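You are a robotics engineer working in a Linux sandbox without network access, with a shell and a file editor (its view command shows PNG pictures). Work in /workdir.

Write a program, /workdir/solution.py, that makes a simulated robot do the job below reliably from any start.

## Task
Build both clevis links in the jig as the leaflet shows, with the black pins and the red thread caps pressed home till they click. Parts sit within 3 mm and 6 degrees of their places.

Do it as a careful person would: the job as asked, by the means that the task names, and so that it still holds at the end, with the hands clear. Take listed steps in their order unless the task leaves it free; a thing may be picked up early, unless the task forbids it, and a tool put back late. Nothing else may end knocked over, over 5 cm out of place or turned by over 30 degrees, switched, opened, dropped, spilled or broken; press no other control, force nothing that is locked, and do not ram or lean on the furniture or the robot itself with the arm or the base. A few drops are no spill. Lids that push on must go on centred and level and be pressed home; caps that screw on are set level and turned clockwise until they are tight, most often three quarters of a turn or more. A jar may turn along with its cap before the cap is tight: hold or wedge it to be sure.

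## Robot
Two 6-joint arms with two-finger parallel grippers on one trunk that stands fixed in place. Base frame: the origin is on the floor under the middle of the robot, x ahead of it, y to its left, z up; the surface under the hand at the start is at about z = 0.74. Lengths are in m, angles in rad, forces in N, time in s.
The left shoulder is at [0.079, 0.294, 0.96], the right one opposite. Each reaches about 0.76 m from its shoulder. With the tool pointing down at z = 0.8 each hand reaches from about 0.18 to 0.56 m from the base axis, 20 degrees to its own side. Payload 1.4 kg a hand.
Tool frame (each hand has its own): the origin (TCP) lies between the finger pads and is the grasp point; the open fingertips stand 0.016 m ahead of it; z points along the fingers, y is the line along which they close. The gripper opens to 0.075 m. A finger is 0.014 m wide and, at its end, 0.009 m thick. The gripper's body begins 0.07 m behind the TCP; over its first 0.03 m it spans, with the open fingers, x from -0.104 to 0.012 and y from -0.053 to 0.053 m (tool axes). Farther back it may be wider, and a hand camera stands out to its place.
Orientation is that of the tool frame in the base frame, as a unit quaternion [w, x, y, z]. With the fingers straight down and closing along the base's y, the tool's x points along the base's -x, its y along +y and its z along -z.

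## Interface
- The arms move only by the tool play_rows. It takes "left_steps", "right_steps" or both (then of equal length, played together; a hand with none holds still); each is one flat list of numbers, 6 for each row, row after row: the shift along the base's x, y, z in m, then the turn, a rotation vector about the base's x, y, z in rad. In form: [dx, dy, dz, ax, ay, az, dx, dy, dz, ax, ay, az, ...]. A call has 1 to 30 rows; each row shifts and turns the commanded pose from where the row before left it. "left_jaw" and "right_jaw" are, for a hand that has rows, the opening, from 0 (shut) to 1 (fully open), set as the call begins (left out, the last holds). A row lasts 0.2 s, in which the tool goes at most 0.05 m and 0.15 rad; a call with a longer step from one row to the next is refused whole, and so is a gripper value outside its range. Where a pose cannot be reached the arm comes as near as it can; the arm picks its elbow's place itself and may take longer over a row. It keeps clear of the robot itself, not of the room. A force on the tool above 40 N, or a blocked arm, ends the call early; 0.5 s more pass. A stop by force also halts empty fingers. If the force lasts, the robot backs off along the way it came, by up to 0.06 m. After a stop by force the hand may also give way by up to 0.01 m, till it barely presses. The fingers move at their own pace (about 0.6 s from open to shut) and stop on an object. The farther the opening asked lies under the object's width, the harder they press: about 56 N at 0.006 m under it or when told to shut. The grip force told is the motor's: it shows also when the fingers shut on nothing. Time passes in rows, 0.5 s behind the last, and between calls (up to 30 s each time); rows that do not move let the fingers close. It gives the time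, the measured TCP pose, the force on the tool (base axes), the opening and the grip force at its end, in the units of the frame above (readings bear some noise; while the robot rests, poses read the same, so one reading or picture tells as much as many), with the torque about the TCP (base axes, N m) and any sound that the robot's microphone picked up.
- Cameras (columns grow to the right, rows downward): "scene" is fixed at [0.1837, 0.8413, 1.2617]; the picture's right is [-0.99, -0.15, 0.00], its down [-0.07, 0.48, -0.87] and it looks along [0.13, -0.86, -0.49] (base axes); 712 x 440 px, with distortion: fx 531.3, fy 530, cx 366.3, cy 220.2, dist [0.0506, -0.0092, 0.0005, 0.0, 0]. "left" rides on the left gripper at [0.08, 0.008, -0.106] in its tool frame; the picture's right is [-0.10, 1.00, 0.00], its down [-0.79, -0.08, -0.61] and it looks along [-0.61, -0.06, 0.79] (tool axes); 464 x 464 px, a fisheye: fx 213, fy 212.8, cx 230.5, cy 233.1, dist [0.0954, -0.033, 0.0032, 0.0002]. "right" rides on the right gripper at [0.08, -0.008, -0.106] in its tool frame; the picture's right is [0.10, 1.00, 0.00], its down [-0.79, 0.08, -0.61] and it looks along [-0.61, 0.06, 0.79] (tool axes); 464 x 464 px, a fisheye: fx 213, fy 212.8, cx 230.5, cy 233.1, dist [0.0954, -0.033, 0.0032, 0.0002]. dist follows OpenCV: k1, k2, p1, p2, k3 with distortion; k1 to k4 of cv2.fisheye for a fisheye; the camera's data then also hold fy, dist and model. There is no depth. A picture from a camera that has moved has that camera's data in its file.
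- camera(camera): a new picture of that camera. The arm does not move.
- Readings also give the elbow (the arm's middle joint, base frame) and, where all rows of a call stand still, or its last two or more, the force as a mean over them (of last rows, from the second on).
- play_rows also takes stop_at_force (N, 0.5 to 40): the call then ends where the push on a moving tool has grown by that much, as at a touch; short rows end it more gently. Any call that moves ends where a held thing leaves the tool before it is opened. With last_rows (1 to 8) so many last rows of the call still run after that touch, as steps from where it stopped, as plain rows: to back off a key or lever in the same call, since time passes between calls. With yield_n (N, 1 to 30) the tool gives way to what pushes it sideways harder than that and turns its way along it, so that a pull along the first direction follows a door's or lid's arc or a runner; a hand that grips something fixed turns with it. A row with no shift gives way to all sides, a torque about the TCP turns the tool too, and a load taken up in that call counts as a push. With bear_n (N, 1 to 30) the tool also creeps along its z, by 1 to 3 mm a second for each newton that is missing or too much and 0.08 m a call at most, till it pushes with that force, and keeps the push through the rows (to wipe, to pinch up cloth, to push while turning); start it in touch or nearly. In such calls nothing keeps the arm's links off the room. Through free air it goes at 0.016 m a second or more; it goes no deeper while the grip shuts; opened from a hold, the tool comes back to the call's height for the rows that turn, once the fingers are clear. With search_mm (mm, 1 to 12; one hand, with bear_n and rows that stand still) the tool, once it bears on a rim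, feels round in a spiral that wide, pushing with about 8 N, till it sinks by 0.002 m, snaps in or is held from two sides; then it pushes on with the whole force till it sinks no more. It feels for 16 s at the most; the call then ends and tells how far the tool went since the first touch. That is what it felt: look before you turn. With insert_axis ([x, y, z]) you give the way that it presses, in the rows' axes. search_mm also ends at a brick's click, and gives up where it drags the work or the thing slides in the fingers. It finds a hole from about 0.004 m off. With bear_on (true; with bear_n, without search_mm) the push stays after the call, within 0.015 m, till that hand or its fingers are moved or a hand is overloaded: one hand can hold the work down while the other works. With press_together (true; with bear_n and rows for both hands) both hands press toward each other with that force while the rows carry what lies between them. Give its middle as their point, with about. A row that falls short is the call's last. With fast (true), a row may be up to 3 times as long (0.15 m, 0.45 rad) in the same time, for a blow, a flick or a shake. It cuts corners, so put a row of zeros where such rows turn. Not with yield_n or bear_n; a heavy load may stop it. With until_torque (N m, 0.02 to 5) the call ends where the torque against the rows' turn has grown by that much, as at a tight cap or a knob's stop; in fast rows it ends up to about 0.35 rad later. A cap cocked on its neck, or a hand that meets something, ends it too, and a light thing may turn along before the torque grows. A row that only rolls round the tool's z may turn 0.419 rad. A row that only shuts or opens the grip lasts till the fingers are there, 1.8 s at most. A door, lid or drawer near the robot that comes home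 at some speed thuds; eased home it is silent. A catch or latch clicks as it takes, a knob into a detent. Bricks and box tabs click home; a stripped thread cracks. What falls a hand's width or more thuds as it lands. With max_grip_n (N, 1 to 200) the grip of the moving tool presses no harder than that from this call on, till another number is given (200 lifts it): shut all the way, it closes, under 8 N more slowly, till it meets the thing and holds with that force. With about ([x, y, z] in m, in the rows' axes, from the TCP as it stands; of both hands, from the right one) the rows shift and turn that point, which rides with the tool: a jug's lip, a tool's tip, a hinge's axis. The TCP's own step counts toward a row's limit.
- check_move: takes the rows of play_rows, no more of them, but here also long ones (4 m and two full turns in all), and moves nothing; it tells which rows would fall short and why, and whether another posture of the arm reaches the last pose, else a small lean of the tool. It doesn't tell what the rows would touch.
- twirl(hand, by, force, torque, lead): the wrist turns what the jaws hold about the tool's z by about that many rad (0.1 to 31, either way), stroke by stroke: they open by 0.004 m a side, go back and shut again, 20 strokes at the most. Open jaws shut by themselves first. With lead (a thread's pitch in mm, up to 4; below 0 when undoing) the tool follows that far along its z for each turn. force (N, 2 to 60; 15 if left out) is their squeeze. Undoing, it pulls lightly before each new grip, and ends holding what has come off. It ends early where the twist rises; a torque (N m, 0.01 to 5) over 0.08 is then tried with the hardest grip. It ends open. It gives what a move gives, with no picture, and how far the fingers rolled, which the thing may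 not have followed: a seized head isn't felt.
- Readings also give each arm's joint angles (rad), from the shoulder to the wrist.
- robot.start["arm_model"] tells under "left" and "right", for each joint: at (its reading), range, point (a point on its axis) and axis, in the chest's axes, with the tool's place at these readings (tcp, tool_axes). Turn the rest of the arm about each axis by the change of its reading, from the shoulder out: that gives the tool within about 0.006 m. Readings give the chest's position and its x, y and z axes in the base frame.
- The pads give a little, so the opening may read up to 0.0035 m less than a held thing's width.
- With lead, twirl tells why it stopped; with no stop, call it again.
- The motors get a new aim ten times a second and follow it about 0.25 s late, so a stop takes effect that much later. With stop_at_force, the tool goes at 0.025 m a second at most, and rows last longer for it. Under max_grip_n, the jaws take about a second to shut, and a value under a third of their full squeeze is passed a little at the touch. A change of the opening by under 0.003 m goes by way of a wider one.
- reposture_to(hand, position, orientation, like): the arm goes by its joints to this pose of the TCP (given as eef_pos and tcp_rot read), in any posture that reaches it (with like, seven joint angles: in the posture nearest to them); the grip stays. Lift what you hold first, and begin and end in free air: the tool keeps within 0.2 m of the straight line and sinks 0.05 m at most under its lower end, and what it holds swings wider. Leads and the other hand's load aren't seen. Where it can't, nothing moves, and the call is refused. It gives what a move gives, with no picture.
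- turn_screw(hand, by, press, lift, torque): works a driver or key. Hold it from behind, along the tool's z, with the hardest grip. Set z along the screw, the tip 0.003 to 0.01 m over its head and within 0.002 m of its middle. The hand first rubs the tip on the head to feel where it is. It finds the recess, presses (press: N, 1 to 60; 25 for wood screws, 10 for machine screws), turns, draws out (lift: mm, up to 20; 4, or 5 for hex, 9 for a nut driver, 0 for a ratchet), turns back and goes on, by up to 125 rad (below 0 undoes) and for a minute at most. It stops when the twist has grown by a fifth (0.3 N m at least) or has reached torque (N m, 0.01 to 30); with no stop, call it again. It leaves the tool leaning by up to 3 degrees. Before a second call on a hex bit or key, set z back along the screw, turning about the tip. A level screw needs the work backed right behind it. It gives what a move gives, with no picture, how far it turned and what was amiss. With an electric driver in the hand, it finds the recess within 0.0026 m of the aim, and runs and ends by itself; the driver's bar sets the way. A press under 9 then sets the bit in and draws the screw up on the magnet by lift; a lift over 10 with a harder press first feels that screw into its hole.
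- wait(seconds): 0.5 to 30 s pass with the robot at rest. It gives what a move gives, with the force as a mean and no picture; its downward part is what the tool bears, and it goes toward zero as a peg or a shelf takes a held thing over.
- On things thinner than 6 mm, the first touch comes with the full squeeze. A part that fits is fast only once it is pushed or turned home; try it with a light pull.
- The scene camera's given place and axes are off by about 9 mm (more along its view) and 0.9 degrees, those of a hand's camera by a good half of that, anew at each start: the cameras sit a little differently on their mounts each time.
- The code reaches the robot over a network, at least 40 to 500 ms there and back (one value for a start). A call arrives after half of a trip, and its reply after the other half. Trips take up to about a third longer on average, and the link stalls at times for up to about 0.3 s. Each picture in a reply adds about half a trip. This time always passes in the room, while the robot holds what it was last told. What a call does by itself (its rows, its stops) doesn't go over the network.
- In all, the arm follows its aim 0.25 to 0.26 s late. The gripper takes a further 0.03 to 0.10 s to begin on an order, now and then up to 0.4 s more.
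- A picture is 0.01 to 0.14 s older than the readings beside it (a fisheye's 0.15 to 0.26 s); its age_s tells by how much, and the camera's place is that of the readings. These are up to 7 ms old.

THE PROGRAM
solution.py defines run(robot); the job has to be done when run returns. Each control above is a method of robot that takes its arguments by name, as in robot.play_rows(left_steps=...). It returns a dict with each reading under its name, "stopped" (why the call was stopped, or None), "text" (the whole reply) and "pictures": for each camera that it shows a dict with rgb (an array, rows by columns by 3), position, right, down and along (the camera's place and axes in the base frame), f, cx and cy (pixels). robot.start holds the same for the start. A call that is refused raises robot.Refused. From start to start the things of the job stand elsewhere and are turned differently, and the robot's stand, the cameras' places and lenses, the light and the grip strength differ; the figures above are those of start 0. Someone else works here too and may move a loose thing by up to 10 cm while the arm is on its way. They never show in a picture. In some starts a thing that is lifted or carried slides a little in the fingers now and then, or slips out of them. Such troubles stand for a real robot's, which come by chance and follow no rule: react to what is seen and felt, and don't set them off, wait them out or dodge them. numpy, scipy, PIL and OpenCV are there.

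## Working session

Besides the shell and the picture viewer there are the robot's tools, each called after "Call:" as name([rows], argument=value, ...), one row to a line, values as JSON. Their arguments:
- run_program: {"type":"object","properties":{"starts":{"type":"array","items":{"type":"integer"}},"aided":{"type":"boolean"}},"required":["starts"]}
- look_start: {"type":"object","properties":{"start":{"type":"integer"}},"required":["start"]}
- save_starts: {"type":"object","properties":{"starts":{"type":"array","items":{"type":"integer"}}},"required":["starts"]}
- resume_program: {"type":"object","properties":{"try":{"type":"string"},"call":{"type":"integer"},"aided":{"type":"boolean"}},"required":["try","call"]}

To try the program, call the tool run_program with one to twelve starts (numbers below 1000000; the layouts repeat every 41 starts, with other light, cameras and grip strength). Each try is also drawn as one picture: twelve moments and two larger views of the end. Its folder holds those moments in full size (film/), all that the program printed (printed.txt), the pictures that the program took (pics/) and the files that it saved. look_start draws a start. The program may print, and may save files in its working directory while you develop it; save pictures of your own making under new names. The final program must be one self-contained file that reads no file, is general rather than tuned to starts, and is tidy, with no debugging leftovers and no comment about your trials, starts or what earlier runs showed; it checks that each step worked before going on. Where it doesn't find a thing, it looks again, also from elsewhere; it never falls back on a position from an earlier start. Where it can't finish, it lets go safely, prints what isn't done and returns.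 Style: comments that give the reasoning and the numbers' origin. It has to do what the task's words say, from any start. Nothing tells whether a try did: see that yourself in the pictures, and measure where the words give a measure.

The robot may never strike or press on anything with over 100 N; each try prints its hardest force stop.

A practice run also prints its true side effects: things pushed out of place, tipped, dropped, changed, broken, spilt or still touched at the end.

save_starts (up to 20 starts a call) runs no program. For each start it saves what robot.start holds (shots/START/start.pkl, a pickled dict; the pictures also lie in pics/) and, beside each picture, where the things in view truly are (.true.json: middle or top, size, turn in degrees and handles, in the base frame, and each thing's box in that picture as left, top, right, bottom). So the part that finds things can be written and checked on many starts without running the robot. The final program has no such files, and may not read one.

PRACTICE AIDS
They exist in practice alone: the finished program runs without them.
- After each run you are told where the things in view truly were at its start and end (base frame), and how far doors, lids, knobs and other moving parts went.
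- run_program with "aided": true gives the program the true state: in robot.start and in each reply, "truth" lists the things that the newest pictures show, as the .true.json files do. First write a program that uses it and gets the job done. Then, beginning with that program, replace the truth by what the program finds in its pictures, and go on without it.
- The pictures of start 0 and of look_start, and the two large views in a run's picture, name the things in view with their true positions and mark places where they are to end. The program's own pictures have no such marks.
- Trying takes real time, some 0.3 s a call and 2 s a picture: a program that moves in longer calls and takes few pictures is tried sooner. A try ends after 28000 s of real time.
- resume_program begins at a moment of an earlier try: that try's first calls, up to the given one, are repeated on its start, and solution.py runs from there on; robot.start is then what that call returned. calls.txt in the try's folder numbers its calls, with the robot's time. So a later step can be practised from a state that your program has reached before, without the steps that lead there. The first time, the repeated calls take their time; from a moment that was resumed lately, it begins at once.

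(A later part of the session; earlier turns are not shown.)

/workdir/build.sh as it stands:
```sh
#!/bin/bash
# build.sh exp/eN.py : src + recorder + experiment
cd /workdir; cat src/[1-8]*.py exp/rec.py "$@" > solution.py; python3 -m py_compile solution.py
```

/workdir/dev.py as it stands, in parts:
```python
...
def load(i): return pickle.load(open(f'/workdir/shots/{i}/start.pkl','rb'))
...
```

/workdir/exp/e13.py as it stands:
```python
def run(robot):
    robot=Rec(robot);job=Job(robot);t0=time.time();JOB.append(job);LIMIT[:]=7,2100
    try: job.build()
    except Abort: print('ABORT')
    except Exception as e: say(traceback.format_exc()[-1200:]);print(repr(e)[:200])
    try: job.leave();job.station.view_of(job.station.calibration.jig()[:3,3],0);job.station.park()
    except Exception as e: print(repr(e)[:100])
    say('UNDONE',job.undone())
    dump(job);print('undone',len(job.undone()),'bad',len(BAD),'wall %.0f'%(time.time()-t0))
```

```bash
cd /workdir && cat src/10_geometry.py src/30_models.py src/40_room.py src/45_arm.py
```

```text
import re
from contextlib import suppress
from itertools import product

import cv2
import numpy as np
from scipy.optimize import linear_sum_assignment
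from scipy.spatial import ConvexHull
from scipy.spatial.transform import Rotation

MM = 0.001
DEG = np.pi / 180
TABLE = 0.74
UP = np.array([0.0, 0.0, 1.0])
HANDS = ("left", "right")


# ---------------------------------------------------------------- geometry

def unit(v):
    v = np.asarray(v, float)
    return v / (np.linalg.norm(v, axis=-1, keepdims=True) + 1e-12)


def rot(axis, angle):
    """Turn about x, y or z (0, 1, 2); angle may be an array."""
    angle = np.asarray(angle, float)
    R = np.zeros(angle.shape + (3, 3))
    i, j = (axis + 1) % 3, (axis + 2) % 3
    R[..., axis, axis] = 1
    R[..., i, i] = R[..., j, j] = np.cos(angle)
    R[..., j, i] = np.sin(angle)
    R[..., i, j] = -np.sin(angle)
    return R


def pose(p=(0, 0, 0), R=np.eye(3)):
    p, R = np.asarray(p, float), np.asarray(R, float)
    T = np.zeros(np.broadcast_shapes(p.shape[:-1], R.shape[:-2]) + (4, 4))
    T[..., :3, :3], T[..., :3, 3], T[..., 3, 3] = R, p, 1
    return T


def inv(T):
    R = np.swapaxes(T[..., :3, :3], -1, -2)
    return pose(-(R @ T[..., :3, 3:])[..., 0], R)


def act(T, P):
    """The points P carried by the pose T, or by each pose of a stack."""
    moved = np.asarray(P, float) @ np.swapaxes(T[..., :3, :3], -1, -2)
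    return moved + (T[:3, 3] if T.ndim == 2 else T[..., None, :3, 3])


def twist(x):
    return pose(x[:3], Rotation.from_rotvec(x[3:6]).as_matrix())


def untwist(T):
    return np.r_[T[:3, 3], Rotation.from_matrix(T[:3, :3]).as_rotvec()]


def step_between(A, B):
    """Shift and turn from pose A to pose B, in the base's axes."""
    return np.r_[B[:3, 3] - A[:3, 3], Rotation.from_matrix(B[:3, :3] @ A[:3, :3].T).as_rotvec()]


def stepped(T, step):
    return pose(T[:3, 3] + step[:3], Rotation.from_rotvec(step[3:]).as_matrix() @ T[:3, :3])


def raised(T, height):
    return pose((0, 0, height)) @ T


def heading(v):
    return np.arctan2(v[..., 1], v[..., 0])


def wrap(angle):
    return (angle + np.pi) % (2 * np.pi) - np.pi


def spread(shift, turn, axes=np.eye(3), about=(0, 0, 0)):
    """Covariance of a pose in its own frame, from deviations in mm and degrees
    along the given axes (columns), the turns being about the given point."""
    B = np.zeros((6, 6))
    B[:3, :3] = axes * np.multiply(shift, MM)
    B[3:, 3:] = axes * np.multiply(turn, DEG)
    B[:3, 3:] = np.cross(about, B[3:, 3:].T).T
    return B @ B.T


def grid(xs, ys, z):
    X, Y = np.meshgrid(xs, ys, indexing="ij")
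    return np.dstack([X, Y, np.full_like(X, z)])


# ---------------------------------------------------------------- the arms' joints
# Lengths, offsets and ranges are those of robot.start["arm_model"]. The two
# arms are mirror images. The model's third joint is fixed and is left out.

MIRROR = {"left": -1.0, "right": 1.0}
LINKS = np.array([0.264, 0.2522, 0.074])
ELBOW_ZERO = 0.2402
LEAST_BEND = 0.2        # a nearly straight elbow cannot steer outward, so that counts as a limit too
WRIST_TO_TCP = np.array([0.044, 0.0, 0.1663])
JOINT_LOW = np.array([-2.583, -1.536, 0.035, -1.536, 0.035, -2.059])
JOINT_HIGH = np.array([3.019, 2.059, 3.054, 1.536, 3.107, 2.059])
DOWN = np.diag([-1.0, 1.0, -1.0])


def shoulder(hand):
    return np.array([0.06, -0.3 * MIRROR[hand], 0.96])


def tool_axes(yaw, tilt=0.0):
    """Fingers down, the camera looking along yaw; tilt swings the tips that way."""
    return rot(2, yaw) @ rot(1, -np.asarray(tilt)) @ DOWN


def link_angles(q):
    return np.stack([q[..., 1], q[..., 1] + q[..., 2] - ELBOW_ZERO, q[..., 1:4].sum(-1)], -1)


def forward(hand, q):
    m, a = MIRROR[hand], link_angles(q)
    out, turn = 0.02 + np.sin(a) @ LINKS, m * q[..., 0]
    R = (rot(2, turn) @ rot(1, a[..., 2] - np.pi) @ rot(0, m * (np.pi / 2 - q[..., 4]))
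         @ DOWN @ rot(2, m * q[..., 5]))
    wrist = np.stack([out * np.cos(turn), out * np.sin(turn), np.cos(a) @ LINKS], -1)
    return pose(shoulder(hand) + wrist + R @ WRIST_TO_TCP, R)


def inverse(hand, T):
    """Joint angles (elbow up) for tool poses, and the least room (rad) that a joint has left."""
    m, R = MIRROR[hand], T[..., :3, :3]
    wrist = T[..., :3, 3] - R @ WRIST_TO_TCP - shoulder(hand)
    turn = heading(wrist)
    M = rot(2, -turn) @ R
    pitch = np.arctan2(M[..., 0, 2], M[..., 2, 2]) % (2 * np.pi)
    roll = np.arcsin(np.clip(M[..., 1, 2], -1, 1))
    spin = np.swapaxes(rot(1, pitch - np.pi) @ rot(0, roll) @ DOWN, -1, -2) @ M
    upper, fore, short = LINKS
    out = np.hypot(wrist[..., 0], wrist[..., 1]) - 0.02 - short * np.sin(pitch)
    up = wrist[..., 2] - short * np.cos(pitch)
    cosine = (out ** 2 + up ** 2 - upper ** 2 - fore ** 2) / (2 * upper * fore)
    bend = np.arccos(np.clip(cosine, -1, 1))
    lift = np.arctan2(out, up) - np.arctan2(fore * np.sin(bend), upper + fore * np.cos(bend))
    q = np.stack([m * turn, lift, bend + ELBOW_ZERO, pitch - lift - bend - ELBOW_ZERO,
                  np.pi / 2 - m * roll, m * heading(spin[..., 0])], -1)
    room = np.minimum(q - JOINT_LOW, JOINT_HIGH - q).min(-1)
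    return q, np.minimum(room, np.where(cosine > 1, 1 - cosine, bend) - LEAST_BEND)




# ---------------------------------------------------------------- the gripper, the jig and the parts
# All sizes are in mm and were measured from hand camera pictures.

def camera_mount(hand):
    """The camera's place in the tool frame, as the robot's data give it."""
    m = MIRROR[hand]
    axes = np.array([[0, 1, 0], [-0.7918, 0, -0.6108], [-0.6108, 0, 0.7918]]).T
    return pose((0.08, -0.008 * m, -0.106), rot(2, -5.7 * DEG * m) @ axes)


def finger_outlines(opening):
    """The edges of both fingers that the hand's own camera sees against the table."""
    rim = np.array([(5.7, 21.3, -44), (5.5, 15.7, -30), (6.8, 8.2, -15), (5.4, 6.0, -2), (6, 2.7, 15.5),
                    (6, 0.6, 16), (5.5, 0, 16), (-4, 0, 16), (-5.4, 0, 15), (-16.5, 0.2, 5),
                    (-29.4, 0.9, -10), (-42.7, 1.9, -25)]) + (0, opening / MM / 2, 0)
    shape = Shape()
    for side in (1, -1):
        shape.wire((rim * (1, side, 1))[::side], (0.6, 0, -0.8), -1)
    return shape


def gripper(opening):
    """The fingers and the body as solids, for what they hide from the camera."""
    tip = np.vstack([box((-5, 6), (0, 2.7), (16,)), box((-33, 6.5), (0, 8.4), (-15,))])
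    base = np.vstack([box((-33, 6.5), (0, 8.4), (-15,)), box((-60, 6), (0,), (-40,)), box((-60, 6), (24,), (-48,)),
                      box((-70, 12), (-20, 24), (-62,))])
    shape = Shape().piece(box((-104, 12), (-55, 55), (-100, -58)))
    for side in (1, -1):
        for piece in (tip, base):
            shape.piece((piece + (0, opening / MM / 2, 0)) * (1, side, 1))
    return shape


# The slab that carries the arms; from behind its front edge a camera cannot see the table's near end.
SLAB = Shape().piece(box((-200, 162), (-420, 420), (800, 867)))
SLAB_FOOT = np.array([163.7, 0, 859.8])         # on the lower edge of its front
SLAB_RIM = Shape().wire([SLAB_FOOT + (0, 400, 0), SLAB_FOOT - (0, 400, 0)], UP, -1, gap=3)

# The jig's frame lies in the middle of the plate's top, x toward the long nest.
PLATE = np.array([70.2, 138.2, 12.0])
NESTS = {"blue": (40, 60, 16), "green": (-40, 48, 9)}       # x of the nest, y of its holes and of its pegs
SADDLE = 6.5


def jig_shape():
    shape = Shape().piece(box((-PLATE[0], PLATE[0]), (-PLATE[1], PLATE[1]), (-11.1, 0)), outline=-1, gap=5)
    for x, hole, peg in NESTS.values():
        shape.piece(box((x - 8.9, x + 8.9), (13.5 - hole, hole - 13.5), (0, SADDLE)), top=1, gap=3)
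        for end in (1, -1):
            shape.piece(lathe([(3.7, SADDLE), (3.7, 12.7), (1.6, 15.8)], at=(x, end * peg, 0), n=8))
            shape.ring((x, end * hole, 0), 6.1, 0, n=10)
            for side in (1, -1):
                shape.piece(box((x + side * 12.9, x + side * 16.3), (end * (hole - 7.7), end * (hole + 33.7)),
                                (0, 3.9)), top=1, gap=3)
    return shape


JIG = jig_shape()
# All that is not the plate's plain top: the saddles, pegs and rails, and the holes.
FITTINGS = Shape()
FITTINGS.corners = JIG.corners[1:] + [lathe([(7, 0)], at=(x, end * hole, 0), n=10) * MM
                                      for x, hole, _ in NESTS.values() for end in (1, -1)]

# The rack's frame lies on the table under the middle of its row of caps, x toward its tall block.
CRADLES = [pose((0, y * MM, 14 * MM), rot(1, -np.pi / 2)) for y in (-60, -20, 20, 60)]
WARM = (1, 0, -1)


def rack_shape():
    shape = Shape(WARM).piece(box((-22.4, 74), (-85, 85), (0, 6)), outline=1, gap=5)
    shape.piece(box((38, 74), (-85, 85), (6, 29)), outline=1, gap=5).joined()
    # Each cap lies between two ribs, 3 mm high. Fingers that catch them lift the whole rack, so 1.5 mm are added.
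    for cradle, side in product(CRADLES, (1, -1)):
        shape.piece(box((-11, 11), cradle[1, 3] / MM + side * np.array([8.3, 9.5]), (6, 10.5)))
    return shape


RACK = rack_shape()


def bar_shape(nest, channel):
    """x runs along the bar."""
    _, hole, peg = NESTS[nest]
    shape = Shape(channel).piece(box((-hole, hole), (-8.75, 8.75), (-4.3, 4.3)), outline=1, top=0, gap=2.5)
    for end in (1, -1):
        shape.piece(lathe([(12.6, -4.3), (12.6, 4.3)], at=(end * hole, 0, 0)), outline=1, top=0)
        for side in (1, -1):
            shape.ring((end * hole, 0, side * 4.3), 8.3, -1, side=side, n=16)
            shape.ring((end * peg, 0, side * 4.3), 3.9, -1, side=side, n=10)
    return shape.joined()


def fork_shape():
    """The origin lies between the ears' holes, x runs toward the stud and z along the holes."""
    a = np.linspace(90, 270, 11) * DEG
    ear = np.vstack([12.25 * np.c_[np.cos(a), np.sin(a)], [(18.8, -12.25), (18.8, 12.25)]])
    shape = Shape().piece(box((18.8, 28.55), (-12.25, 12.25), (-11.9, 11.9)), outline=0, top=0)
    for side in (1, -1):
        shape.piece([(x, y, side * z) for x, y in ear for z in (6.8, 11.9)], outline=0, top=0)
        shape.ring((0, 0, side * 11.9), 5.05, 0, side=side, n=14)
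    shape.piece(lathe([(8.9, 28.55), (8.9, 34.1), (7.9, 35.1)], axis=0, n=16), outline=0)
    return shape.piece(lathe([(5.75, 35.1), (5.75, 56.35), (4.55, 57.55)], axis=0, n=16), outline=0).joined()


# The round parts have their origin in the middle, and go in along their -z.
BUSH = (Shape(WARM).piece(lathe([(10, 4.1), (10, 5.5)]), outline=1)
        .piece(lathe([(6.4, -4.4), (7.4, -3.4), (7.4, 4.1)]), outline=1)
        .ring((0, 0, 5.5), 5.15, -1, n=16).ring((0, 0, -5.5), 5.15, -1, side=-1, n=16))
PIN = (Shape().piece(lathe([(8.2, 8.2), (8.7, 8.7), (8.7, 19.7), (7.25, 21.15)]), outline=-1)
       .piece(lathe([(3.95, -20.8), (4.9, -18.8), (4.9, 8.2)], n=16), outline=0).ring((0, 0, 21.5), 3.6, 1, n=12))
CAP = Shape((1, -1, 0)).piece(lathe([(8.23, -10.85), (8.23, 9.45), (6.85, 10.85)]), outline=1).ring((0, 0, -10.85), 5.9, -1, side=-1, n=14)
FORK = fork_shape()
SHAPES = {"blue": bar_shape("blue", (-1, 0, 1)), "green": bar_shape("green", (-0.7, 1, -0.3)),
          "bush": BUSH, "fork": FORK, "pin": PIN, "cap": CAP}


# ---------------------------------------------------------------- room for the hand

def finger_points():
    """Points on one finger, from its pad (y = 0) outward; rows: z, back edge, thickness.
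    Higher up, the back touches things sooner than its outline suggests."""
    cuts = [(16, -5, 4), (13, -8, 9), (10, -11.5, 9), (6, -16, 9), (1, -23, 9), (-5, -32, 9), (-12, -42, 11),
            (-21, -57, 17), (-30, -66, 21), (-42, -80, 22), (-56, -95, 22)]
    return np.array([(x, y, z) for z, back, thick in cuts for y in (0, thick)
                     for x in ((6, 2, -1.5, back) if z > 14 else (6, back))]) * MM


FINGER = finger_points()
OUTSIDES = np.tile((FINGER[:, 1] > 0) & ((FINGER[:, 2] < 0) | (FINGER[:, 2] > 0.015)), 2)
# The body as the robot's data bound it, the wrist behind it, and the camera on its bracket.
BODY = np.vstack([box(np.linspace(-104, 12, 7), np.linspace(-53, 53, 7), (-68,)),
                  box((-104, -46, 12), (-53, 0, 53), (-100,)), lathe([(48, -150), (48, -220)], at=(-44, 0, 0), n=10),
                  box((30, 50), (-10, 10), (-112,)), box((74, 102), (-22, 0, 22), (-102, -130))]) * MM
# The corners that the robot's own check for meeting itself goes by.
CORNERS = np.vstack([box((-20, -68), (-52, 52), (-68,)), box((-104, 12), (-25, 25), (-70,)),
                     box((-104,), (-48, 48), (-100,)), box((-94,), (-16, 16), (-150,)),
                     box((74, 88, 102), (-18, 18), (-116,)), box((88,), (-18, 18), (-102, -130))]) * MM
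EYE, PAD = np.array([0.08, 0, -0.106]), np.array([0, 0, 0.011])      # the camera, and where the pads hold
SLAB_EDGE = np.array([0.165, 0.868])        # its front and its top, as that check has them
SLAB_UNDERSIDE = 0.788      # that check has 0.795, but goes by the command, which lies somewhat over the tool
MAP_CORNER, MAP_SIZE = np.array([0.1, -0.64]), (760, 1280)      # the map of heights has cells of 1 mm


def fingers(T, opening):
    own = FINGER + np.multiply.outer(np.asarray(opening) / 2, (0, 1, 0))[..., None, :]
    own = np.concatenate([own, own * (1, -1, 1)], -2)
    return own @ np.swapaxes(T[..., :3, :3], -1, -2) + T[..., None, :3, 3]


def gap_to_robot(hand, T, q, opening):
    """The least distance of the hand from the slab and from its own arm's foot: both where it truly
    is (T), and where the robot's own check takes it to be by the joint readings q."""
    P = np.concatenate([points for at in (T, forward(hand, q))
                        for points in (act(at, CORNERS), fingers(at, opening)[..., OUTSIDES, :])], -2)
    foot = np.maximum(np.linalg.norm(P[..., :2] - shoulder(hand)[:2], axis=-1) - 0.06, P[..., 2] - 1.03)
    return np.maximum(np.minimum((P[..., ::2] - SLAB_EDGE).max(-1), foot), SLAB_UNDERSIDE - P[..., 2]).min(-1)


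def cells(P):
    return np.clip(np.rint((P[..., :2] - MAP_CORNER) / MM).astype(np.int32), 0, np.subtract(MAP_SIZE, 1))


class Room:
    """How high things stand over each spot of the table, with 1, 4 and 10 mm to spare round them."""

    def __init__(self, things, walls):
        top = np.full(MAP_SIZE, TABLE, np.float32)
        pieces = [act(T, corners) for shape, T in things for corners in shape.corners]
        for P in sorted(pieces, key=lambda P: P[:, 2].max()):
            cv2.fillConvexPoly(top, cv2.convexHull(cells(P)[:, ::-1].copy()), float(P[:, 2].max()))
        self.tight, self.near, self.wide = (cv2.dilate(top, np.ones((n, n), np.uint8)) for n in (3, 9, 21))
        # A pin that stands on its tip falls at the least touch, so it is given a wide berth if that can be had.
        self.walls, self.by_pins = walls, np.zeros_like(top)
        for shape, T in things:
            if shape is PIN and T[2, 2] > 0.9 and T[2, 3] < TABLE + 24 * MM:
                cv2.circle(self.by_pins, cells(T[:3, 3])[::-1].tolist(), 26, TABLE + 50 * MM, -1)

    @staticmethod
    def gap(heights, P):
        return (P[..., 2] - heights[tuple(np.moveaxis(cells(P), -1, 0))]).min(-1)

    def travel_gap(self, hand, T, q, opening, load):
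        P = np.concatenate([act(T, np.vstack([BODY, load])), fingers(T, opening)], -2)
        # A standing pin, the tallest part, may have been put anywhere meanwhile.
        return np.min([self.gap(self.wide, P), self.gap(self.walls, P), P[..., 2].min(-1) - TABLE - 40 * MM,
                       gap_to_robot(hand, T, q, opening)], 0)


# ---------------------------------------------------------------- moving an arm

FULL_OPENING = 0.075
# A joint only moves once its command leads it by about so much (rad): friction over stiffness.
DEAD_BAND = np.array([4, 7, 8, 8, 5, 4]) * 1e-3
STIFFNESS = np.array([80, 80, 80, 10, 10, 10.0])        # N m per rad, from the forces read under a known lead
# Shaking the joints, ever less, leaves them in the middle of that band and halves the miss to 0.6 mm.
# The wrist is shaken against the shoulder and the elbow, so that the fingertips hardly move.
SHAKE = np.outer(np.r_[np.linspace(2.2, 0.7, 8) * np.tile((1, -1), 4), 0], DEAD_BAND * (1, 1, 1, -1, 1, 1))
NO_LOAD = np.zeros((0, 3))


class Trouble(Exception):
    """A step did not go as it should."""


class Short(Trouble):
    """The robot kept the arm from meeting itself, and so from getting where it was told."""


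class Arm:
    """One arm. Poses given to it and told by it are true ones, as far as the calibration knows."""

    def __init__(self, robot, hand, calibration, sounds):
        self.robot, self.hand, self.calibration, self.sounds = robot, hand, calibration, sounds
        self.note(robot.start)
        self.aim = self.read                # the commanded pose, kept in step with the robot's
        self.droop = np.zeros(6)            # how far the joints come to rest from their command
        self.table_colour = self.seen = None

    def note(self, reply):
        w, x, y, z = reply[self.hand + "_tcp_rot"]
        self.read = pose(reply[self.hand + "_eef_pos"], Rotation.from_quat([x, y, z, w]).as_matrix())
        self.q = inverse(self.hand, self.read)[0]
        self.width = reply[self.hand + "_gripper_width"]

    def listen(self, reply):
        self.sounds += re.findall("snap|click|pop", str(reply.get("heard", "")))

    def pose(self):
        return self.calibration.tool(self.hand, self.q)

    def joints(self, T):
        return self.calibration.joints(self.hand, T)[0]

    def play(self, commands, jaw=None):
        """Send one row for each commanded pose, or more where a step is too long for one."""
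        rows, aim, how = [], self.aim, {}
        for T in commands:
            step = step_between(aim, T)
            count = int(max(np.linalg.norm(step[:3]) / 0.049, np.linalg.norm(step[3:]) / 0.148)) + 1
            for left in range(count, 0, -1):
                # The robot keeps four decimals of a row, so the aim is tracked with just those.
                rows.append((step_between(aim, T) / left).round(4))
                aim = stepped(aim, rows[-1])
        if jaw is not None:
            how[self.hand + "_jaw"] = float(np.clip(jaw / FULL_OPENING, 0, 1))
        for i in range(0, len(rows), 30):
            try:
                reply = self.robot.play_rows(**{self.hand + "_steps": np.ravel(rows[i:i + 30]).tolist()}, **how)
            except self.robot.Refused as refusal:
                raise Trouble(f"a move was refused: {refusal}") from refusal
            self.note(reply)
            self.listen(reply)
            if reply["stopped"]:
                self.aim = self.read
                raise Trouble(f"the {self.hand} arm was stopped: {reply['stopped']}")
            if "out of reach" in reply["text"]:
                # The robot went on from as near as it got. A few millimetres are made up by the moves that follow.
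                self.aim = self.command(self.q)
                if i + 30 < len(rows) or np.linalg.norm(self.aim[:3, 3] - aim[:3, 3]) > 0.015:
                    raise Short(f"the {self.hand} arm fell short of a pose")
                return
        self.aim = aim

    def command(self, q):
        return forward(self.hand, np.clip(q + self.droop, JOINT_LOW + 0.005, JOINT_HIGH - 0.005))

    def follow(self, path, jaw=None, learn=0.25, shake=False):
        """Go through these joint readings, leading each joint by its friction. The share `learn` of what
        is missed at the end counts as droop from then on; it has to be 0 if something is touched."""
        path = np.vstack([self.q, path])
        lead, commands = np.zeros(6), []
        for a, b in zip(path, path[1:]):
            lead = np.clip(0.6 * DEAD_BAND * (b - a) / 0.003 + lead, -0.6 * DEAD_BAND, 0.6 * DEAD_BAND)
            commands.append(self.command(b + lead))
        commands += [self.command(path[-1] + by) for by in SHAKE if shake]
        # A picture is a quarter of a second old; the still row lets the arm come to rest before one.
        self.play(commands + commands[-1:], jaw)
        self.droop += learn * np.clip(path[-1] - self.q, -0.02, 0.02)

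    def straight(self, A, B, step):
        """Joint readings along the straight line from pose A to pose B."""
        move = step_between(A, B)
        count = int(max(np.linalg.norm(move[:3]) / step, np.linalg.norm(move[3:]) / 0.14)) + 1
        return list(self.joints(np.array([stepped(A, move * (i + 1) / count) for i in range(count)])))

    def line(self, *poses, step=0.03, **how):
        poses = (self.pose(),) + poses
        self.follow([q for A, B in zip(poses, poses[1:]) for q in self.straight(A, B, step)], **how)

    def settle(self, T, tolerance, clearance=0.005):
        """Come to rest at T within these tolerances (mm); tells whether that worked. With little clearance under
        the fingertips the joints are shaken higher up, and the table may be met up to 3 mm sooner than reckoned."""
        for slack in (1, 1.4, 2, 3):
            if clearance > 0.012:
                self.line(T, step=0.006, learn=0.5, shake=True)
            else:
                self.line(raised(T, 5 * MM), step=0.008, learn=0.5 * (slack == 1), shake=True)
                self.line(T, step=0.0025, learn=0.5)
            miss = step_between(self.pose(), T)[:3] / MM
            say("settle", miss, clearance / MM)  #dbg
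            miss[2] += np.clip(-miss[2], 0, np.clip(3 - clearance / MM, 0, 2))
            if np.linalg.norm(miss / tolerance) < slack:
                return True
        return False

    def lead(self, q, force, point):
        """How far the commands have to lead the joints for a point on the tool to push with this force."""
        at = act(forward(self.hand, q + 1e-4 * np.eye(7, 6, -1)), [point])[:, 0]
        return (at[1:] - at[0]) @ force * 1e4 / STIFFNESS

    def press(self, T, force, point, rows=4):
        """Head for T and build up a push there. Leading each joint by its own share keeps the soft wrist
        from bending aside, as it would if the tool were only told to go deeper."""
        start, q = self.q, self.joints(T)
        with suppress(Short):       # the commands may lie where the arm could not be; it then pushes less
            self.follow(np.linspace(start, q + self.lead(q, force, point), rows + 1)[1:], learn=0)

    def relax(self):
        self.play([self.command(self.q)] * 2)

    def grip(self, opening):
        self.play([self.aim] * 2, opening)

    def aloft(self, T, height):
        """T raised to a height; drawn toward the shoulder where it would be out of reach, or away from the slab."""
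        ways = unit((shoulder(self.hand) - T[:3, 3]) * (1, 1, 0)), (1, 0, 0)
        options = pose(np.multiply.outer(np.arange(12) * 0.01, ways).reshape(-1, 3)) @ raised(T, max(0, height - T[2, 3]))
        q, slack = self.calibration.joints(self.hand, options)
        return options[np.argmax((slack > 0.02) * (1 + (gap_to_robot(self.hand, options, q, self.width) > 0)))]

    def swing(self, A, B, pull):
        """Poses from A to B by way of the joints, so that the wrist never winds up. The tool stays
        as high as on the straight line, and is drawn toward the shoulder by pull halfway."""
        t = np.linspace(0, 1, 61)[:, None]
        poses = self.calibration.tool(self.hand, self.joints(A) * (1 - t) + self.joints(B) * t)
        poses[:, 2, 3] = np.maximum(poses[:, 2, 3], np.linspace(A[2, 3], B[2, 3], len(t)))
        poses[:, :2, 3] += pull * np.sin(np.pi * t) * unit(shoulder(self.hand)[:2] - poses[:, :2, 3])
        return poses

    def route(self, T, room, opening, load):
        """Joint readings that lead to T over everything on the table, as low as 12 mm to spare allow:
        a load that slips falls less far."""
        here, best = self.pose(), (-np.inf, None)
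        for height in (0.80, 0.82, 0.84, 0.87, 0.90, 0.94, 0.98):
            for pull in (0, 0.05, -0.04, 0.1):
                poses = self.swing(self.aloft(here, height), self.aloft(T, height), pull)
                q, slack = self.calibration.joints(self.hand, poses)
                gap = min(room.travel_gap(self.hand, poses, q, opening, load).min(), 12 * MM)
                if gap > best[0] + MM and (slack[1:] > -0.1).all():
                    best = gap, poses
            if best[0] > 11 * MM:
                break
        poses = best[1]
        if poses is None:
            raise Trouble(f"the {self.hand} arm finds no way")
        steps = np.array([step_between(P, Q) for P, Q in zip(poses, poses[1:])])
        rows = np.r_[0, np.maximum(np.linalg.norm(steps[:, :3], axis=1) / 0.043,
                                   np.linalg.norm(steps[:, 3:], axis=1) / 0.132).cumsum()]
        marks = np.linspace(0, rows[-1], int(rows[-1]) + 2)[1:]
        path = list(np.array([np.interp(marks, rows, joint) for joint in self.joints(poses).T]).T)
        # The arm cuts corners, so it is given a row to catch up at each.
        if not np.allclose(poses[0], here, atol=2 * MM):
            path = self.straight(here, poses[0], 0.03) + [self.joints(poses[0])] + path
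        if not np.allclose(poses[-1], T, atol=2 * MM):
            path += path[-1:] + self.straight(poses[-1], T, 0.025)
        return path

    def travel(self, T, room, jaw=None, load=NO_LOAD):
        """Go to T; if the robot turns the arm aside on the way, once more from where it got."""
        try:
            self.follow(self.route(T, room, max(self.width, jaw or 0), load), jaw)
        except Short:
            self.follow(self.route(T, room, max(self.width, jaw or 0), load), jaw)

    def look(self):
        reply = self.robot.camera(camera=self.hand)
        self.listen(reply)
        self.seen = view = View(reply["pictures"][self.hand])
        view.hand, view.q, view.width = self.hand, self.q, self.width
        if self.table_colour is not None:
            view.balance(self.table_colour)
        place_view(self.calibration, view)
        return view
```

```bash
cd /workdir && cat src/60_plan.py src/80_job.py src/90_run.py
```

```text
# ---------------------------------------------------------------- choosing grips

def skin(shape):
    """Points all over a shape, about 2 mm apart or closer."""
    points = []
    for corners in shape.corners:
        for a, b, c in corners[ConvexHull(corners).simplices]:
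            a, b, c = sorted((a, b, c), key=lambda p: np.linalg.norm(p - (a + b + c) / 3))
            n = int(np.linalg.norm(c - a) / 0.002) + 2
            for u in np.linspace(0, 1, n):
                points.extend(np.linspace(a + u * (c - a), b + u * (c - b), int(np.linalg.norm(b - a) * (1 - u) / 0.002) + 2))
    points = np.array(points)
    return points[np.unique(np.rint(points / 0.001), axis=0, return_index=True)[1]]


class Grips:
    """Tool poses G in a part's frame, with the part's width between the pads and how little they are liked."""

    def __init__(self, entries):
        self.G, self.width, self.cost = (np.array(column) for column in zip(*entries))


def grip(point, yaw, roll, tilt, pad, width, cost):
    """The part's point lies at pad = (x, z) in the tool frame; sizes in mm, angles in degrees."""
    R = rot(2, yaw * DEG) @ rot(0, roll * DEG) @ tool_axes(0, tilt * DEG)
    return pose((point - R @ (pad[0], 0, pad[1])) * MM, R), width * MM, cost


def near_tip(tilt, depth):
    """A spot on the pad that lies about `depth` above its lowest corner when it is tilted so."""
    angle = tilt * DEG
    corner = np.array([6 if tilt > 0 else -5, 16]) if abs(tilt) > 30 else np.array([0.5 + tilt / 30 * 5.5, 16])
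    lowest = max(x * np.sin(angle) + 16 * np.cos(angle) for x in (6, -5))
    up = -np.array([np.sin(angle), np.cos(angle)])
    return corner + up * (depth - lowest - corner @ up)


def list_grips(kind):
    tilts = (-45, -35, -25, -15, 0, 10, 20, 30, 38, 45, 50)
    if kind in NESTS:
        eye = NESTS[kind][1]
        for tilt, roll in product(tilts, (0, -7, 7, -13, 13)):
            # Leaning sideways, the pads hold a flat bar by its edges only.
            for x in (0, -eye / 2, eye / 2):
                yield grip((x, 0, 0), 0, roll, tilt, near_tip(tilt, 3.4 - abs(roll) / 6), 17.5, 0.3 * (x != 0) + abs(roll) / 8)
            for yaw, end, shift in product((-35, -25, 25, 35), (1, -1), (0, 3)):
                yield grip((end * eye, 0, 0), yaw, roll, tilt, near_tip(tilt, 3.4 - abs(roll) / 5) + (shift, 0), 25.2,
                           1.5 + abs(roll) / 8 + shift / 10)
    elif kind == "fork":
        for tilt, yaw in product(tilts, (0, 180)):
            yield grip((21, 0, 2), yaw, 0, tilt, near_tip(tilt, 7), 24.5, 0)
            yield grip((3, 0, 2), yaw, 0, tilt, near_tip(tilt, 7), 24.5, 1.5)
            yield grip((22.65, 0, 0), yaw + 90, 0, tilt, near_tip(tilt, 7), 69.8, 1)
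            yield grip((21, 0, 0), yaw, 90, tilt, near_tip(tilt, 5), 23.8, 0)
            for roll, x in product(range(-80, 91, 10), (45, 49, 54)):
                yield grip((x, 0, 0), yaw, roll, tilt, near_tip(tilt, 5), 11.5, 0.8 + (x - 45) / 40)
    else:
        for tilt in (0, 10, 20, 30, 38, 44, 50, 55, 60, 68, 78, 90, 105, 120, 135, 150, 165, 180):
            for tilt in {tilt, -tilt if 0 < tilt < 180 else tilt}:
                if kind == "bush":
                    # The nearer the fingertips it is held, the deeper it can be led into the bar.
                    yield grip((0, 0, 4.8), 0, 0, tilt, near_tip(tilt, 4.2) if abs(tilt) <= 20 else (0, 11.8), 20, 0)
                    yield grip((0, 0, -3), 0, 0, tilt, near_tip(np.clip(wrap((tilt + 180) * DEG) / DEG, -45, 45), 3), 14.8, 1)
                elif kind == "pin":
                    yield grip((0, 0, 16.5 if abs(tilt) <= 60 else 14.5), 0, 0, tilt, (0, 11.5), 17.4, 0)
                    for z in (-3, -13):
                        yield grip((0, 0, z), 0, 0, tilt, (0, 12.5), 9.8, 2)
                else:
                    for z, pad in product((0, 4, 7), (11.8, 13, 14.3, 15.6)):
                        yield grip((0, 0, z), 0, 0, tilt, (0, pad), 16.5, abs(z - 3) / 30 + (pad - 11.8) / 3)
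        if kind == "cap":
            for roll, tilt in product((90, -90), (0, 20, 40)):
                yield grip((0, 0, 0), 0, roll, tilt, near_tip(tilt, 4.5), 21.7, 0.5)


def usable_grips(kind):
    """Those grips in which the pads meet the part only where they are meant to."""
    points, kept = skin(SHAPES[kind]), []
    for G, width, cost in list_grips(kind):
        x, y, z = act(inv(G), points).T / MM
        between = (z < 16.5) & (x < 6.8) & (x > -5.8 - (16 - z) * 1.07)
        leaning = abs(G[2, 1]) * 9 if kind in NESTS else 0
        if between.any() and np.abs(y[between]).max() < width / MM / 2 + 0.4 + leaning / 2:
            kept.append((G, width, cost))
    return Grips(kept)


GRIPS = {kind: usable_grips(kind) for kind in SHAPES}
# The turns that leave a part looking the same.
TURNS = {kind: pose(R=rot(0 if kind == "fork" else 2, np.arange(0, 360, 10 if kind in ("bush", "pin", "cap") else 180) * DEG))
         for kind in SHAPES}
HOVER = pose((0, 0, -0.035))        # from here the camera sees a part whole, ahead of the fingertips


def spare(kind, T):
    """How much wider than a part at T the jaws open; a pin that stands must not even be brushed."""
    return 0.016 if kind == "pin" and is_upright(kind, T) else 0.008


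def pose_costs(calibration, room, hand, T, opening):
    """What speaks against each of these tool poses: infinite where it cannot be had."""
    q, slack = calibration.joints(hand, T)
    slack = np.minimum(slack, 2.75 - q[:, 2])       # folded more, the hand meets its own arm
    cost = np.where(slack > 0.03, 3 * np.maximum(0.3 - slack, 0), np.inf)
    ok = np.isfinite(cost)
    T, q, opening = T[ok], q[ok], (opening + np.zeros(len(T)))[ok]
    tips, body = fingers(T, opening), act(T, BODY)
    to_robot = gap_to_robot(hand, T, q, opening) / MM
    tight, near, wide, by_pins = (room.gap(*pair) / MM for pair in (
        (room.tight, tips), (room.near, tips), (room.wide, body), (room.by_pins, tips)))
    to_walls = np.minimum(room.gap(room.walls, body), room.gap(room.walls, tips)) / MM
    # With the camera behind the slab's edge, the hand would have to work blind.
    eye, pad = np.moveaxis(act(T, (EYE, PAD)), -2, 0)
    sight = eye + (pad - eye) * np.clip((eye[:, 2:] - SLAB_EDGE[1]) / (eye - pad)[:, 2:], 0, 1)
    cost[ok] += 2.5 * np.clip((SLAB_EDGE[0] - sight[:, 0]) / 0.012 + 1, 0, 1)
    # The arm is soft, so where there is no other way it may be let graze something.
    grazing = np.min([(to_robot - 2) / 5, (tight - 0.3) / 1.5, (wide - 2) / 3], 0)
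    cost[ok] += np.select([grazing > 0, grazing > -1], [0, 8], np.inf) + (
        np.clip(1.5 - to_robot / 8, 0, 1.5) + np.clip(-near / 4, 0, 0.8) + 0.5 * np.clip(1 - wide / 12, 0, 1)
        + np.clip(-by_pins / 8, 0, 1.2) + np.clip(-to_walls / 3, 0, 30))
    return cost


def grip_costs(calibration, room, hand, kind, way, grips, picking):
    """For each grip: the least cost of holding a part along these poses, to be picked up or let go at the
    last one, and the turn of the part that gives it."""
    held = TURNS[kind] @ grips.G[:, None]
    T = way[-1] @ held
    lean, roll = np.arccos(np.clip(-T[..., 2, 2], -1, 1)) / DEG, np.arcsin(np.abs(T[..., 2, 1]).clip(0, 1)) / DEG
    base = np.where(lean < 63, 0.02 * np.maximum(lean - 8, 0) + 0.02 * roll, np.inf)
    worst, shut = np.zeros(base.shape), grips.width[:, None] + np.zeros_like(base)
    wide = shut + spare(kind, way[-1])
    poses = [(T, wide), (T, shut + 0.003), (raised(T, 0.02), shut if picking else wide)]
    for P, opening in poses + ([(T @ HOVER, wide)] if picking else [(W @ held, shut) for W in way[:-1]]):
        ok = np.isfinite(base + worst)
        if ok.any():
            worst[ok] = np.maximum(worst[ok], pose_costs(calibration, room, hand, P[ok], opening[ok]))
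    return (base + worst).min(1), (base + worst).argmin(1)


def levelled(kind, T):
    """A round part's frame, spun so that its y is level: the listed grips then include level ones."""
    if kind not in ("bush", "pin", "cap"):
        return T
    y = unit(np.cross(UP, T[:3, 2])) if not is_upright(kind, T) else unit(np.cross(T[:3, 2], (1, 0, 0)))
    return pose(T[:3, 3], np.c_[np.cross(y, T[:3, 2]), y, T[:3, 2]])


# Heights over the plate (mm) of the seated parts' origins, and where a cap's middle lies on its fork.
BAR_HEIGHT, FORK_HEIGHT = SADDLE + 4.5, 11.9
BUSH_HEIGHT, PIN_HEIGHT, CAP_ALONG = SADDLE + 9 - 4.1, 2 * FORK_HEIGHT - 8.2, 48.5
# From the first look down to where it is let go: shifts (mm) of a part from its seat, in its own frame.
APPROACH = {"blue": [(0, 0, 16), (0, 0, 1)], "green": [(0, 0, 16), (0, 0, 1)], "bush": [(-22, 0, 17), (0, 0, 6)],
            "fork": [(43, 0, 9), (43, 0, 0)], "pin": [(16, 0, 37), (0, 0, 2)], "cap": [(-3, 0, 27), (0, 0, 0)]}


def seat_pose(kind, nest, end):
    """Where a part belongs, in the jig's frame; end is +1 or -1 for the two ends of a nest."""
    x, hole, _ = NESTS[nest]
    outward = rot(2, (end or 1) * np.pi / 2)
    if kind == "cap":
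        return pose(np.multiply((x, end * (hole + CAP_ALONG), FORK_HEIGHT), MM), outward @ rot(1, np.pi / 2))
    height = {"bush": BUSH_HEIGHT, "fork": FORK_HEIGHT, "pin": PIN_HEIGHT}.get(kind, BAR_HEIGHT)
    return pose(np.multiply((x, end * hole, height), MM), outward)


class Place:
    """Somewhere to bring a part: its poses on the way in. seat is (kind, nest, end), or None for a put-down."""

    def __init__(self, way, seat=None, cost=0.0):
        self.way, self.seat, self.cost = way, seat, cost


def seat_place(world, seat):
    T = world.calibration.jig() @ seat_pose(*seat)
    return Place([T @ pose(np.multiply(shift, MM)) for shift in APPROACH[seat[0]]], seat)


def obstacles(world, seats, margin=0.018):
    """The loose parts in the way to these seats, or in that of the fingers that push a fork or a cap home."""
    way = []
    for kind, nest, end in seats:
        T = world.calibration.jig() @ seat_pose(kind, nest, end)
        outward = world.calibration.jig()[:3, 1] * end
        way += [Part(kind, pose(outward * far * MM) @ T).core() for far in range(0, {"fork": 70, "cap": 60}.get(kind, 1), 10)]
    return [part for part in world.loose if part.failures < 5 and part.covers(np.vstack(way), margin)]


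def stopovers(world, room, kind):
    """Free spots where a part could be put down, in each way it can rest, to be gripped afresh."""
    on_table = cv2.resize(np.uint8(world.table > 0.15), None, fx=5, fy=5, interpolation=cv2.INTER_NEAREST)
    corner = np.rint((np.array([axis[0] for axis in TABLE_AXES]) - MAP_CORNER) / MM)
    on_table = cv2.warpAffine(on_table, np.array([[1, 0, corner[1]], [0, 1, corner[0]]]), MAP_SIZE[::-1])
    free = on_table & (room.tight < TABLE + MM) & (room.walls == 0)
    elbow_room = cv2.distanceTransform(np.uint8(free), cv2.DIST_L2, 3) * MM
    spots, places = grid(np.arange(0.24, 0.6, 0.01), np.arange(-0.36, 0.37, 0.01), TABLE).reshape(-1, 3), []
    for rest, dislike in PUT_DOWN[kind]:
        for yaw in [0] if is_upright(kind, rest) else np.arange(0, 180 if kind in NESTS else 360, 30) * DEG:
            core = Part(kind, pose(R=rot(2, yaw)) @ rest).core()
            space = elbow_room[tuple(np.moveaxis(cells(spots[:, None] + core), -1, 0))].min(1)
            for wish in ((0.42, 0), (0.38, 0.22), (0.38, -0.22), (0.5, 0.05)):
                merit = np.minimum(space, 0.045) * 5 - np.linalg.norm(spots[:, :2] - wish, axis=1) - 9 * (space < 0.028)
                T = pose(spots[merit.argmax()], rot(2, yaw)) @ rest
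                if merit.max() > -1 and not any(np.abs(T - place.way[-1]).max() < 0.03 for place in places):
                    places.append(Place([raised(T, 0.015), T], cost=dislike))
    if kind == "cap" and world.rack is not None:
        for T in world.rack @ np.array(CRADLES):
            if room.tight[tuple(cells(T[:3, 3]))] < T[2, 3]:
                places.append(Place([raised(T, 0.015), levelled(kind, T)], cost=2.5))
    return places


# How a part may be put down, and the cost of that: round things may roll off, a standing pin may topple.
PUT_DOWN = {"blue": [(resting(4.5), 2)], "green": [(resting(4.5), 2)], "fork": [(resting(11.9), 2)],
            "bush": [(resting(5.5), 2), (resting(9.6, 85), 5)], "pin": [(resting(21.5), 4), (resting(7.6, 82), 4)],
            "cap": [(resting(11), 4), (resting(11, 180), 4), (resting(8.2, 90), 5)]}


CHANCE = np.random.default_rng(0)


class Planner:
    """Finds the hand and grip that bring a part to its seat, if need be by way of one or two put-downs."""

    def __init__(self, world, kind):
        self.world, self.kind, self.grips, self.room = world, kind, GRIPS[kind], world.room()

    def costs(self, way, picking, room=None):
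        """Costs and turns, each by hand and grip."""
        both = [grip_costs(self.world.calibration, room or self.room, hand, self.kind, way, self.grips, picking)
                for hand in HANDS]
        return np.array([cost for cost, _ in both]), np.array([turn for _, turn in both])

    def onward(self, places, goal_costs, room):
        """For each stopover, the cost of getting from there to the goal."""
        take = np.array([self.costs(place.way[-1:], True, room)[0] for place in places]) + self.grips.cost
        put = np.array([self.costs(place.way, False, room)[0] for place in places])
        direct = (take + goal_costs).min((1, 2)) + [place.cost for place in places]
        twice = (take + (put + direct[:, None, None]).min(0)).min((1, 2)) + [place.cost for place in places]
        return np.minimum(direct, twice), put

    def choose(self, parts, seats, active, aside=False):
        """The next move, or None if there is none. With aside, it only takes a part to a free spot."""
        if not parts:
            return None
        for part in parts:
            part.T = levelled(self.kind, part.T)
        goals = [seat_place(self.world, seat) for seat in seats]
        rooms = [self.world.room(part) for part in parts]
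        takes = [self.costs([part.T], True, room) for part, room in zip(parts, rooms)]
        extra = self.grips.cost + np.array([[0.3 * (hand != active)] for hand in HANDS])
        # After failures chance has a say, so that the same grip is not tried over and over.
        takes = [(cost + extra + min(part.failures, 3) * CHANCE.random(cost.shape), turn)
                 for part, (cost, turn) in zip(parts, takes)]
        # From a hand that leans far, a bush and a pin are better gripped afresh: the one has only its thin flange
        # to be held by, and the other is seen from so low that its place over the hole hardly shows.
        tilt = np.arctan2(-self.grips.G[:, 2, 0], -self.grips.G[:, 2, 2]) / DEG
        steep = {"bush": np.abs(tilt), "pin": np.maximum(tilt, -tilt - 25)}.get(self.kind, 0)
        puts = [self.costs(goal.way, False)[0] + np.clip((steep - 25) / 2, 0, 7) for goal in goals]
        table = np.array([[(take + put).min() for put in puts] for take, _ in takes])
        barred = np.array([[not aside and any(other is not part for other in obstacles(self.world, [seat]))
                            for seat in seats] for part in parts])
        # By the near nest the hand has least room, and its back hangs over the far one; so the near one comes first.
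        worth = (np.minimum(table, 9) + 50 * barred + [3 * (seat[1] == "blue") for seat in seats]
                 + [[min(take.min(), 30) / 10 + 2 * part.failures] for part, (take, _) in zip(parts, takes)])
        for i, k in sorted(zip(*linear_sum_assignment(worth)), key=lambda pair: worth[pair]):
            if barred[i, k]:
                break
            (take, turn), total, place = takes[i], takes[i][0] + (np.inf if aside else puts[k]), goals[k]
            if total.min() > 4.5 and np.isfinite(take.min()):
                places = stopovers(self.world, self.room if aside else rooms[i], self.kind)
                for stop, rest, put in zip(places, *self.onward(places, puts[k], rooms[i])):
                    rest = min(rest, 20) if aside else rest
                    if (take + put + rest).min() < total.min():
                        total, place = take + put + rest, stop
            h, j = np.unravel_index(total.argmin(), total.shape)
            if np.isfinite(total[h, j]):
                G = TURNS[self.kind][turn[h, j]] @ self.grips.G[j]
                last = grip_costs(self.world.calibration, rooms[i], HANDS[h], self.kind, place.way,
                                  Grips([(G, self.grips.width[j], 0)]), False)[1][0]
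                return Move(parts[i], HANDS[h], G, self.grips.width[j], place, last, goals[k], total[h, j])


class Move:
    """G is the tool's pose in the part's frame; place is where it goes now, goal its seat."""

    def __init__(self, part, hand, G, width, place, turn, goal, cost):
        self.part, self.hand, self.G, self.width = part, hand, G, width
        self.place, self.turn, self.goal, self.cost = place, turn, goal, cost


# ---------------------------------------------------------------- the whole job

ORDER = ("blue", "green", "bush", "fork", "pin", "cap")         # the leaflet's steps
NAMES = {"blue": "bar", "green": "bar", "bush": "bush", "fork": "fork", "pin": "lock pin", "cap": "thread cap"}


def seats_of(kind):
    return [(kind, kind, 0)] if kind in NESTS else [(kind, nest, end) for nest in NESTS for end in (1, -1)]


def step_before(seat):
    kind, nest, end = seat
    return None if kind in NESTS else (nest, nest, 0) if kind == "bush" else (ORDER[ORDER.index(kind) - 1], nest, end)


def persist(action, *arguments):
    """An arm that was stopped has backed off by itself, so what it was doing is worth trying again."""
    for last in (False, False, True):
        try:
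            return action(*arguments)
        except Trouble as trouble:
            say("TROUBLE again", trouble)  #dbg
            if last:
                raise


class Job:
    def __init__(self, robot):
        self.station, self.fitter = Station(robot), None

    def clear_hand(self):
        """Leave the fingers empty and clear; tells whether they still had the part and laid it down again."""
        fitter = self.fitter
        fitter.arm.relax()
        if not fitter.holding():
            fitter.withdraw()
            return False
        if fitter.target is not None:
            if fitter.is_in():
                fitter.let_go()
                return False
            fitter.back_out()
            fitter.target = None
        fitter.put_back()
        return True

    def make(self, move):
        """Make one move of one part, and tidy up if it goes wrong."""
        station, part = self.station, move.part
        self.fitter = fitter = persist(Fitter, station, move)
        try:
            seen = fitter.approach()
            if seen is None:
                say("REPLAN")  #dbg
                part.failures += 0.5
                if part.seen_in is not fitter.arm.seen:
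                    station.find_again(part, part.middle())
                return
            fitter.pick(seen)
            if not move.place.seat:
                fitter.put_down(move.place)
                return
            fitter.fit_in()
        except Trouble as trouble:
            say("TROUBLE", trouble)  #dbg
            where, carried = fitter.arm.pose()[:3, 3], part not in station.world.loose
            laid_down = persist(self.clear_hand)
            if laid_down and isinstance(trouble, Blocked) and part.kind == "cap" and not station.world.in_cradle(part):
                # Perhaps it met the stud with its closed end.
                part.failures, part.sure = part.failures + 1, 9
                part.turn_round()
                return
            if laid_down or not carried:
                persist(station.find_again, part, part.middle())
                return
            if fitter.target is None:
                persist(station.find_again, part, where, part.middle())
                return
        persist(fitter.finish)

    def plan(self, kind, seats):
        """The next move for these seats. A pin that has fallen onto one of the parts is taken away first,
        and so is whatever lies in the way to a seat or leaves the fingers no room."""
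        world, active = self.station.world, self.station.active
        parts = world.parts(kind)

        def aside(others):
            moves = (Planner(world, other.kind).choose([other], seats_of(other.kind)[:1], active, aside=True)
                     for other in others if other.failures < 4)
            return next(filter(None, moves), None)

        fallen = [pin for pin in world.beside(parts, 0.014) if pin.kind == "pin" and not is_upright("pin", pin.T)]
        in_the_way = [other for other in obstacles(world, seats) if other.kind != kind]
        return (aside(fallen + in_the_way) or Planner(world, kind).choose(parts, seats, active)
                or aside(obstacles(world, seats, 0.05) + world.beside(parts, 0.05)))

    def fill(self, kind):
        """Seat all parts of one kind."""
        station, world, yaws = self.station, self.station.world, [-0.3, 0.9, -1.1]
        for _ in range(5 * len(seats_of(kind)) + 8):
            seats = [seat for seat in seats_of(kind)
                     if seat not in world.seated and step_before(seat) in (None, *world.seated)]
            if not seats or not yaws:
                return
            move = self.plan(kind, seats)
            if move:
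                say("MOVE", move.goal.seat, move.hand, "cost %.1f w%.0f" % (move.cost, move.width / MM), move.part.T[:3, 3], ypr(move.part.T @ move.G), "direct" if move.place.seat else "via %s" % move.place.way[-1][:3, 3])  #dbg
                self.make(move)
                continue
            say("NO MOVE", kind, seats, [part.T[:3] for part in world.parts(kind)])  #dbg
            # Parts for which there is no move may have been seen wrongly.
            doubtful = [part for part in world.loose
                        if part.kind == kind and part.failures < 3 or part in obstacles(world, seats)]
            for part in doubtful:
                persist(station.find_again, part, part.middle())
            if not doubtful and not persist(station.search_table, kind, yaws[0]):
                yaws.pop(0)

    def build(self):
        persist(self.station.look_round)
        # What could not be found or reached at first may be had once the table is emptier.
        for kind in ORDER * 2:
            try:
                self.fill(kind)
            except Trouble as trouble:
                print(f"Trouble with a {NAMES[kind]}: {trouble}")

    def leave(self):
        """Let go of whatever is still held, and take the working hand out of the way."""
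        if self.fitter and self.fitter.load:
            persist(self.clear_hand)
        persist(self.station.park)

    def undone(self):
        seated = self.station.world.seated if self.station.world else {}
        return [seat for kind in ORDER for seat in seats_of(kind) if seat not in seated]


def run(robot):
    job = Job(robot)
    for step in (job.build, job.leave):
        try:
            step()
        except Trouble as trouble:
            print(f"Gave up: {trouble}.")
    for kind, nest, _ in job.undone():
        print(f"Not done: a {NAMES[kind]} of the {nest} link is not in its place.")
```

```bash
cd /workdir && export OMP_NUM_THREADS=1 && python3 - <<'E'
exec(open('/workdir/dev.py').read())
for st in (25,14,0,38):
    W=pickle.load(open(f'/workdir/exp/world_{st}.pkl','rb'))
    from collections import Counter
    print(st,Counter(p.kind for p in W.loose))
E
cp -r src src_022; ./build.sh exp/e13.py
```

```text
25 Counter({'bush': 4, 'fork': 4, 'cap': 4, 'pin': 3, 'blue': 1, 'green': 1})
14 Counter({'bush': 4, 'fork': 4, 'pin': 4, 'cap': 4, 'blue': 1, 'green': 1})
0 Counter({'bush': 4, 'pin': 4, 'cap': 4, 'fork': 3, 'blue': 1, 'green': 1})
38 Counter({'bush': 4, 'fork': 4, 'pin': 4, 'cap': 4, 'blue': 1, 'green': 1})
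```

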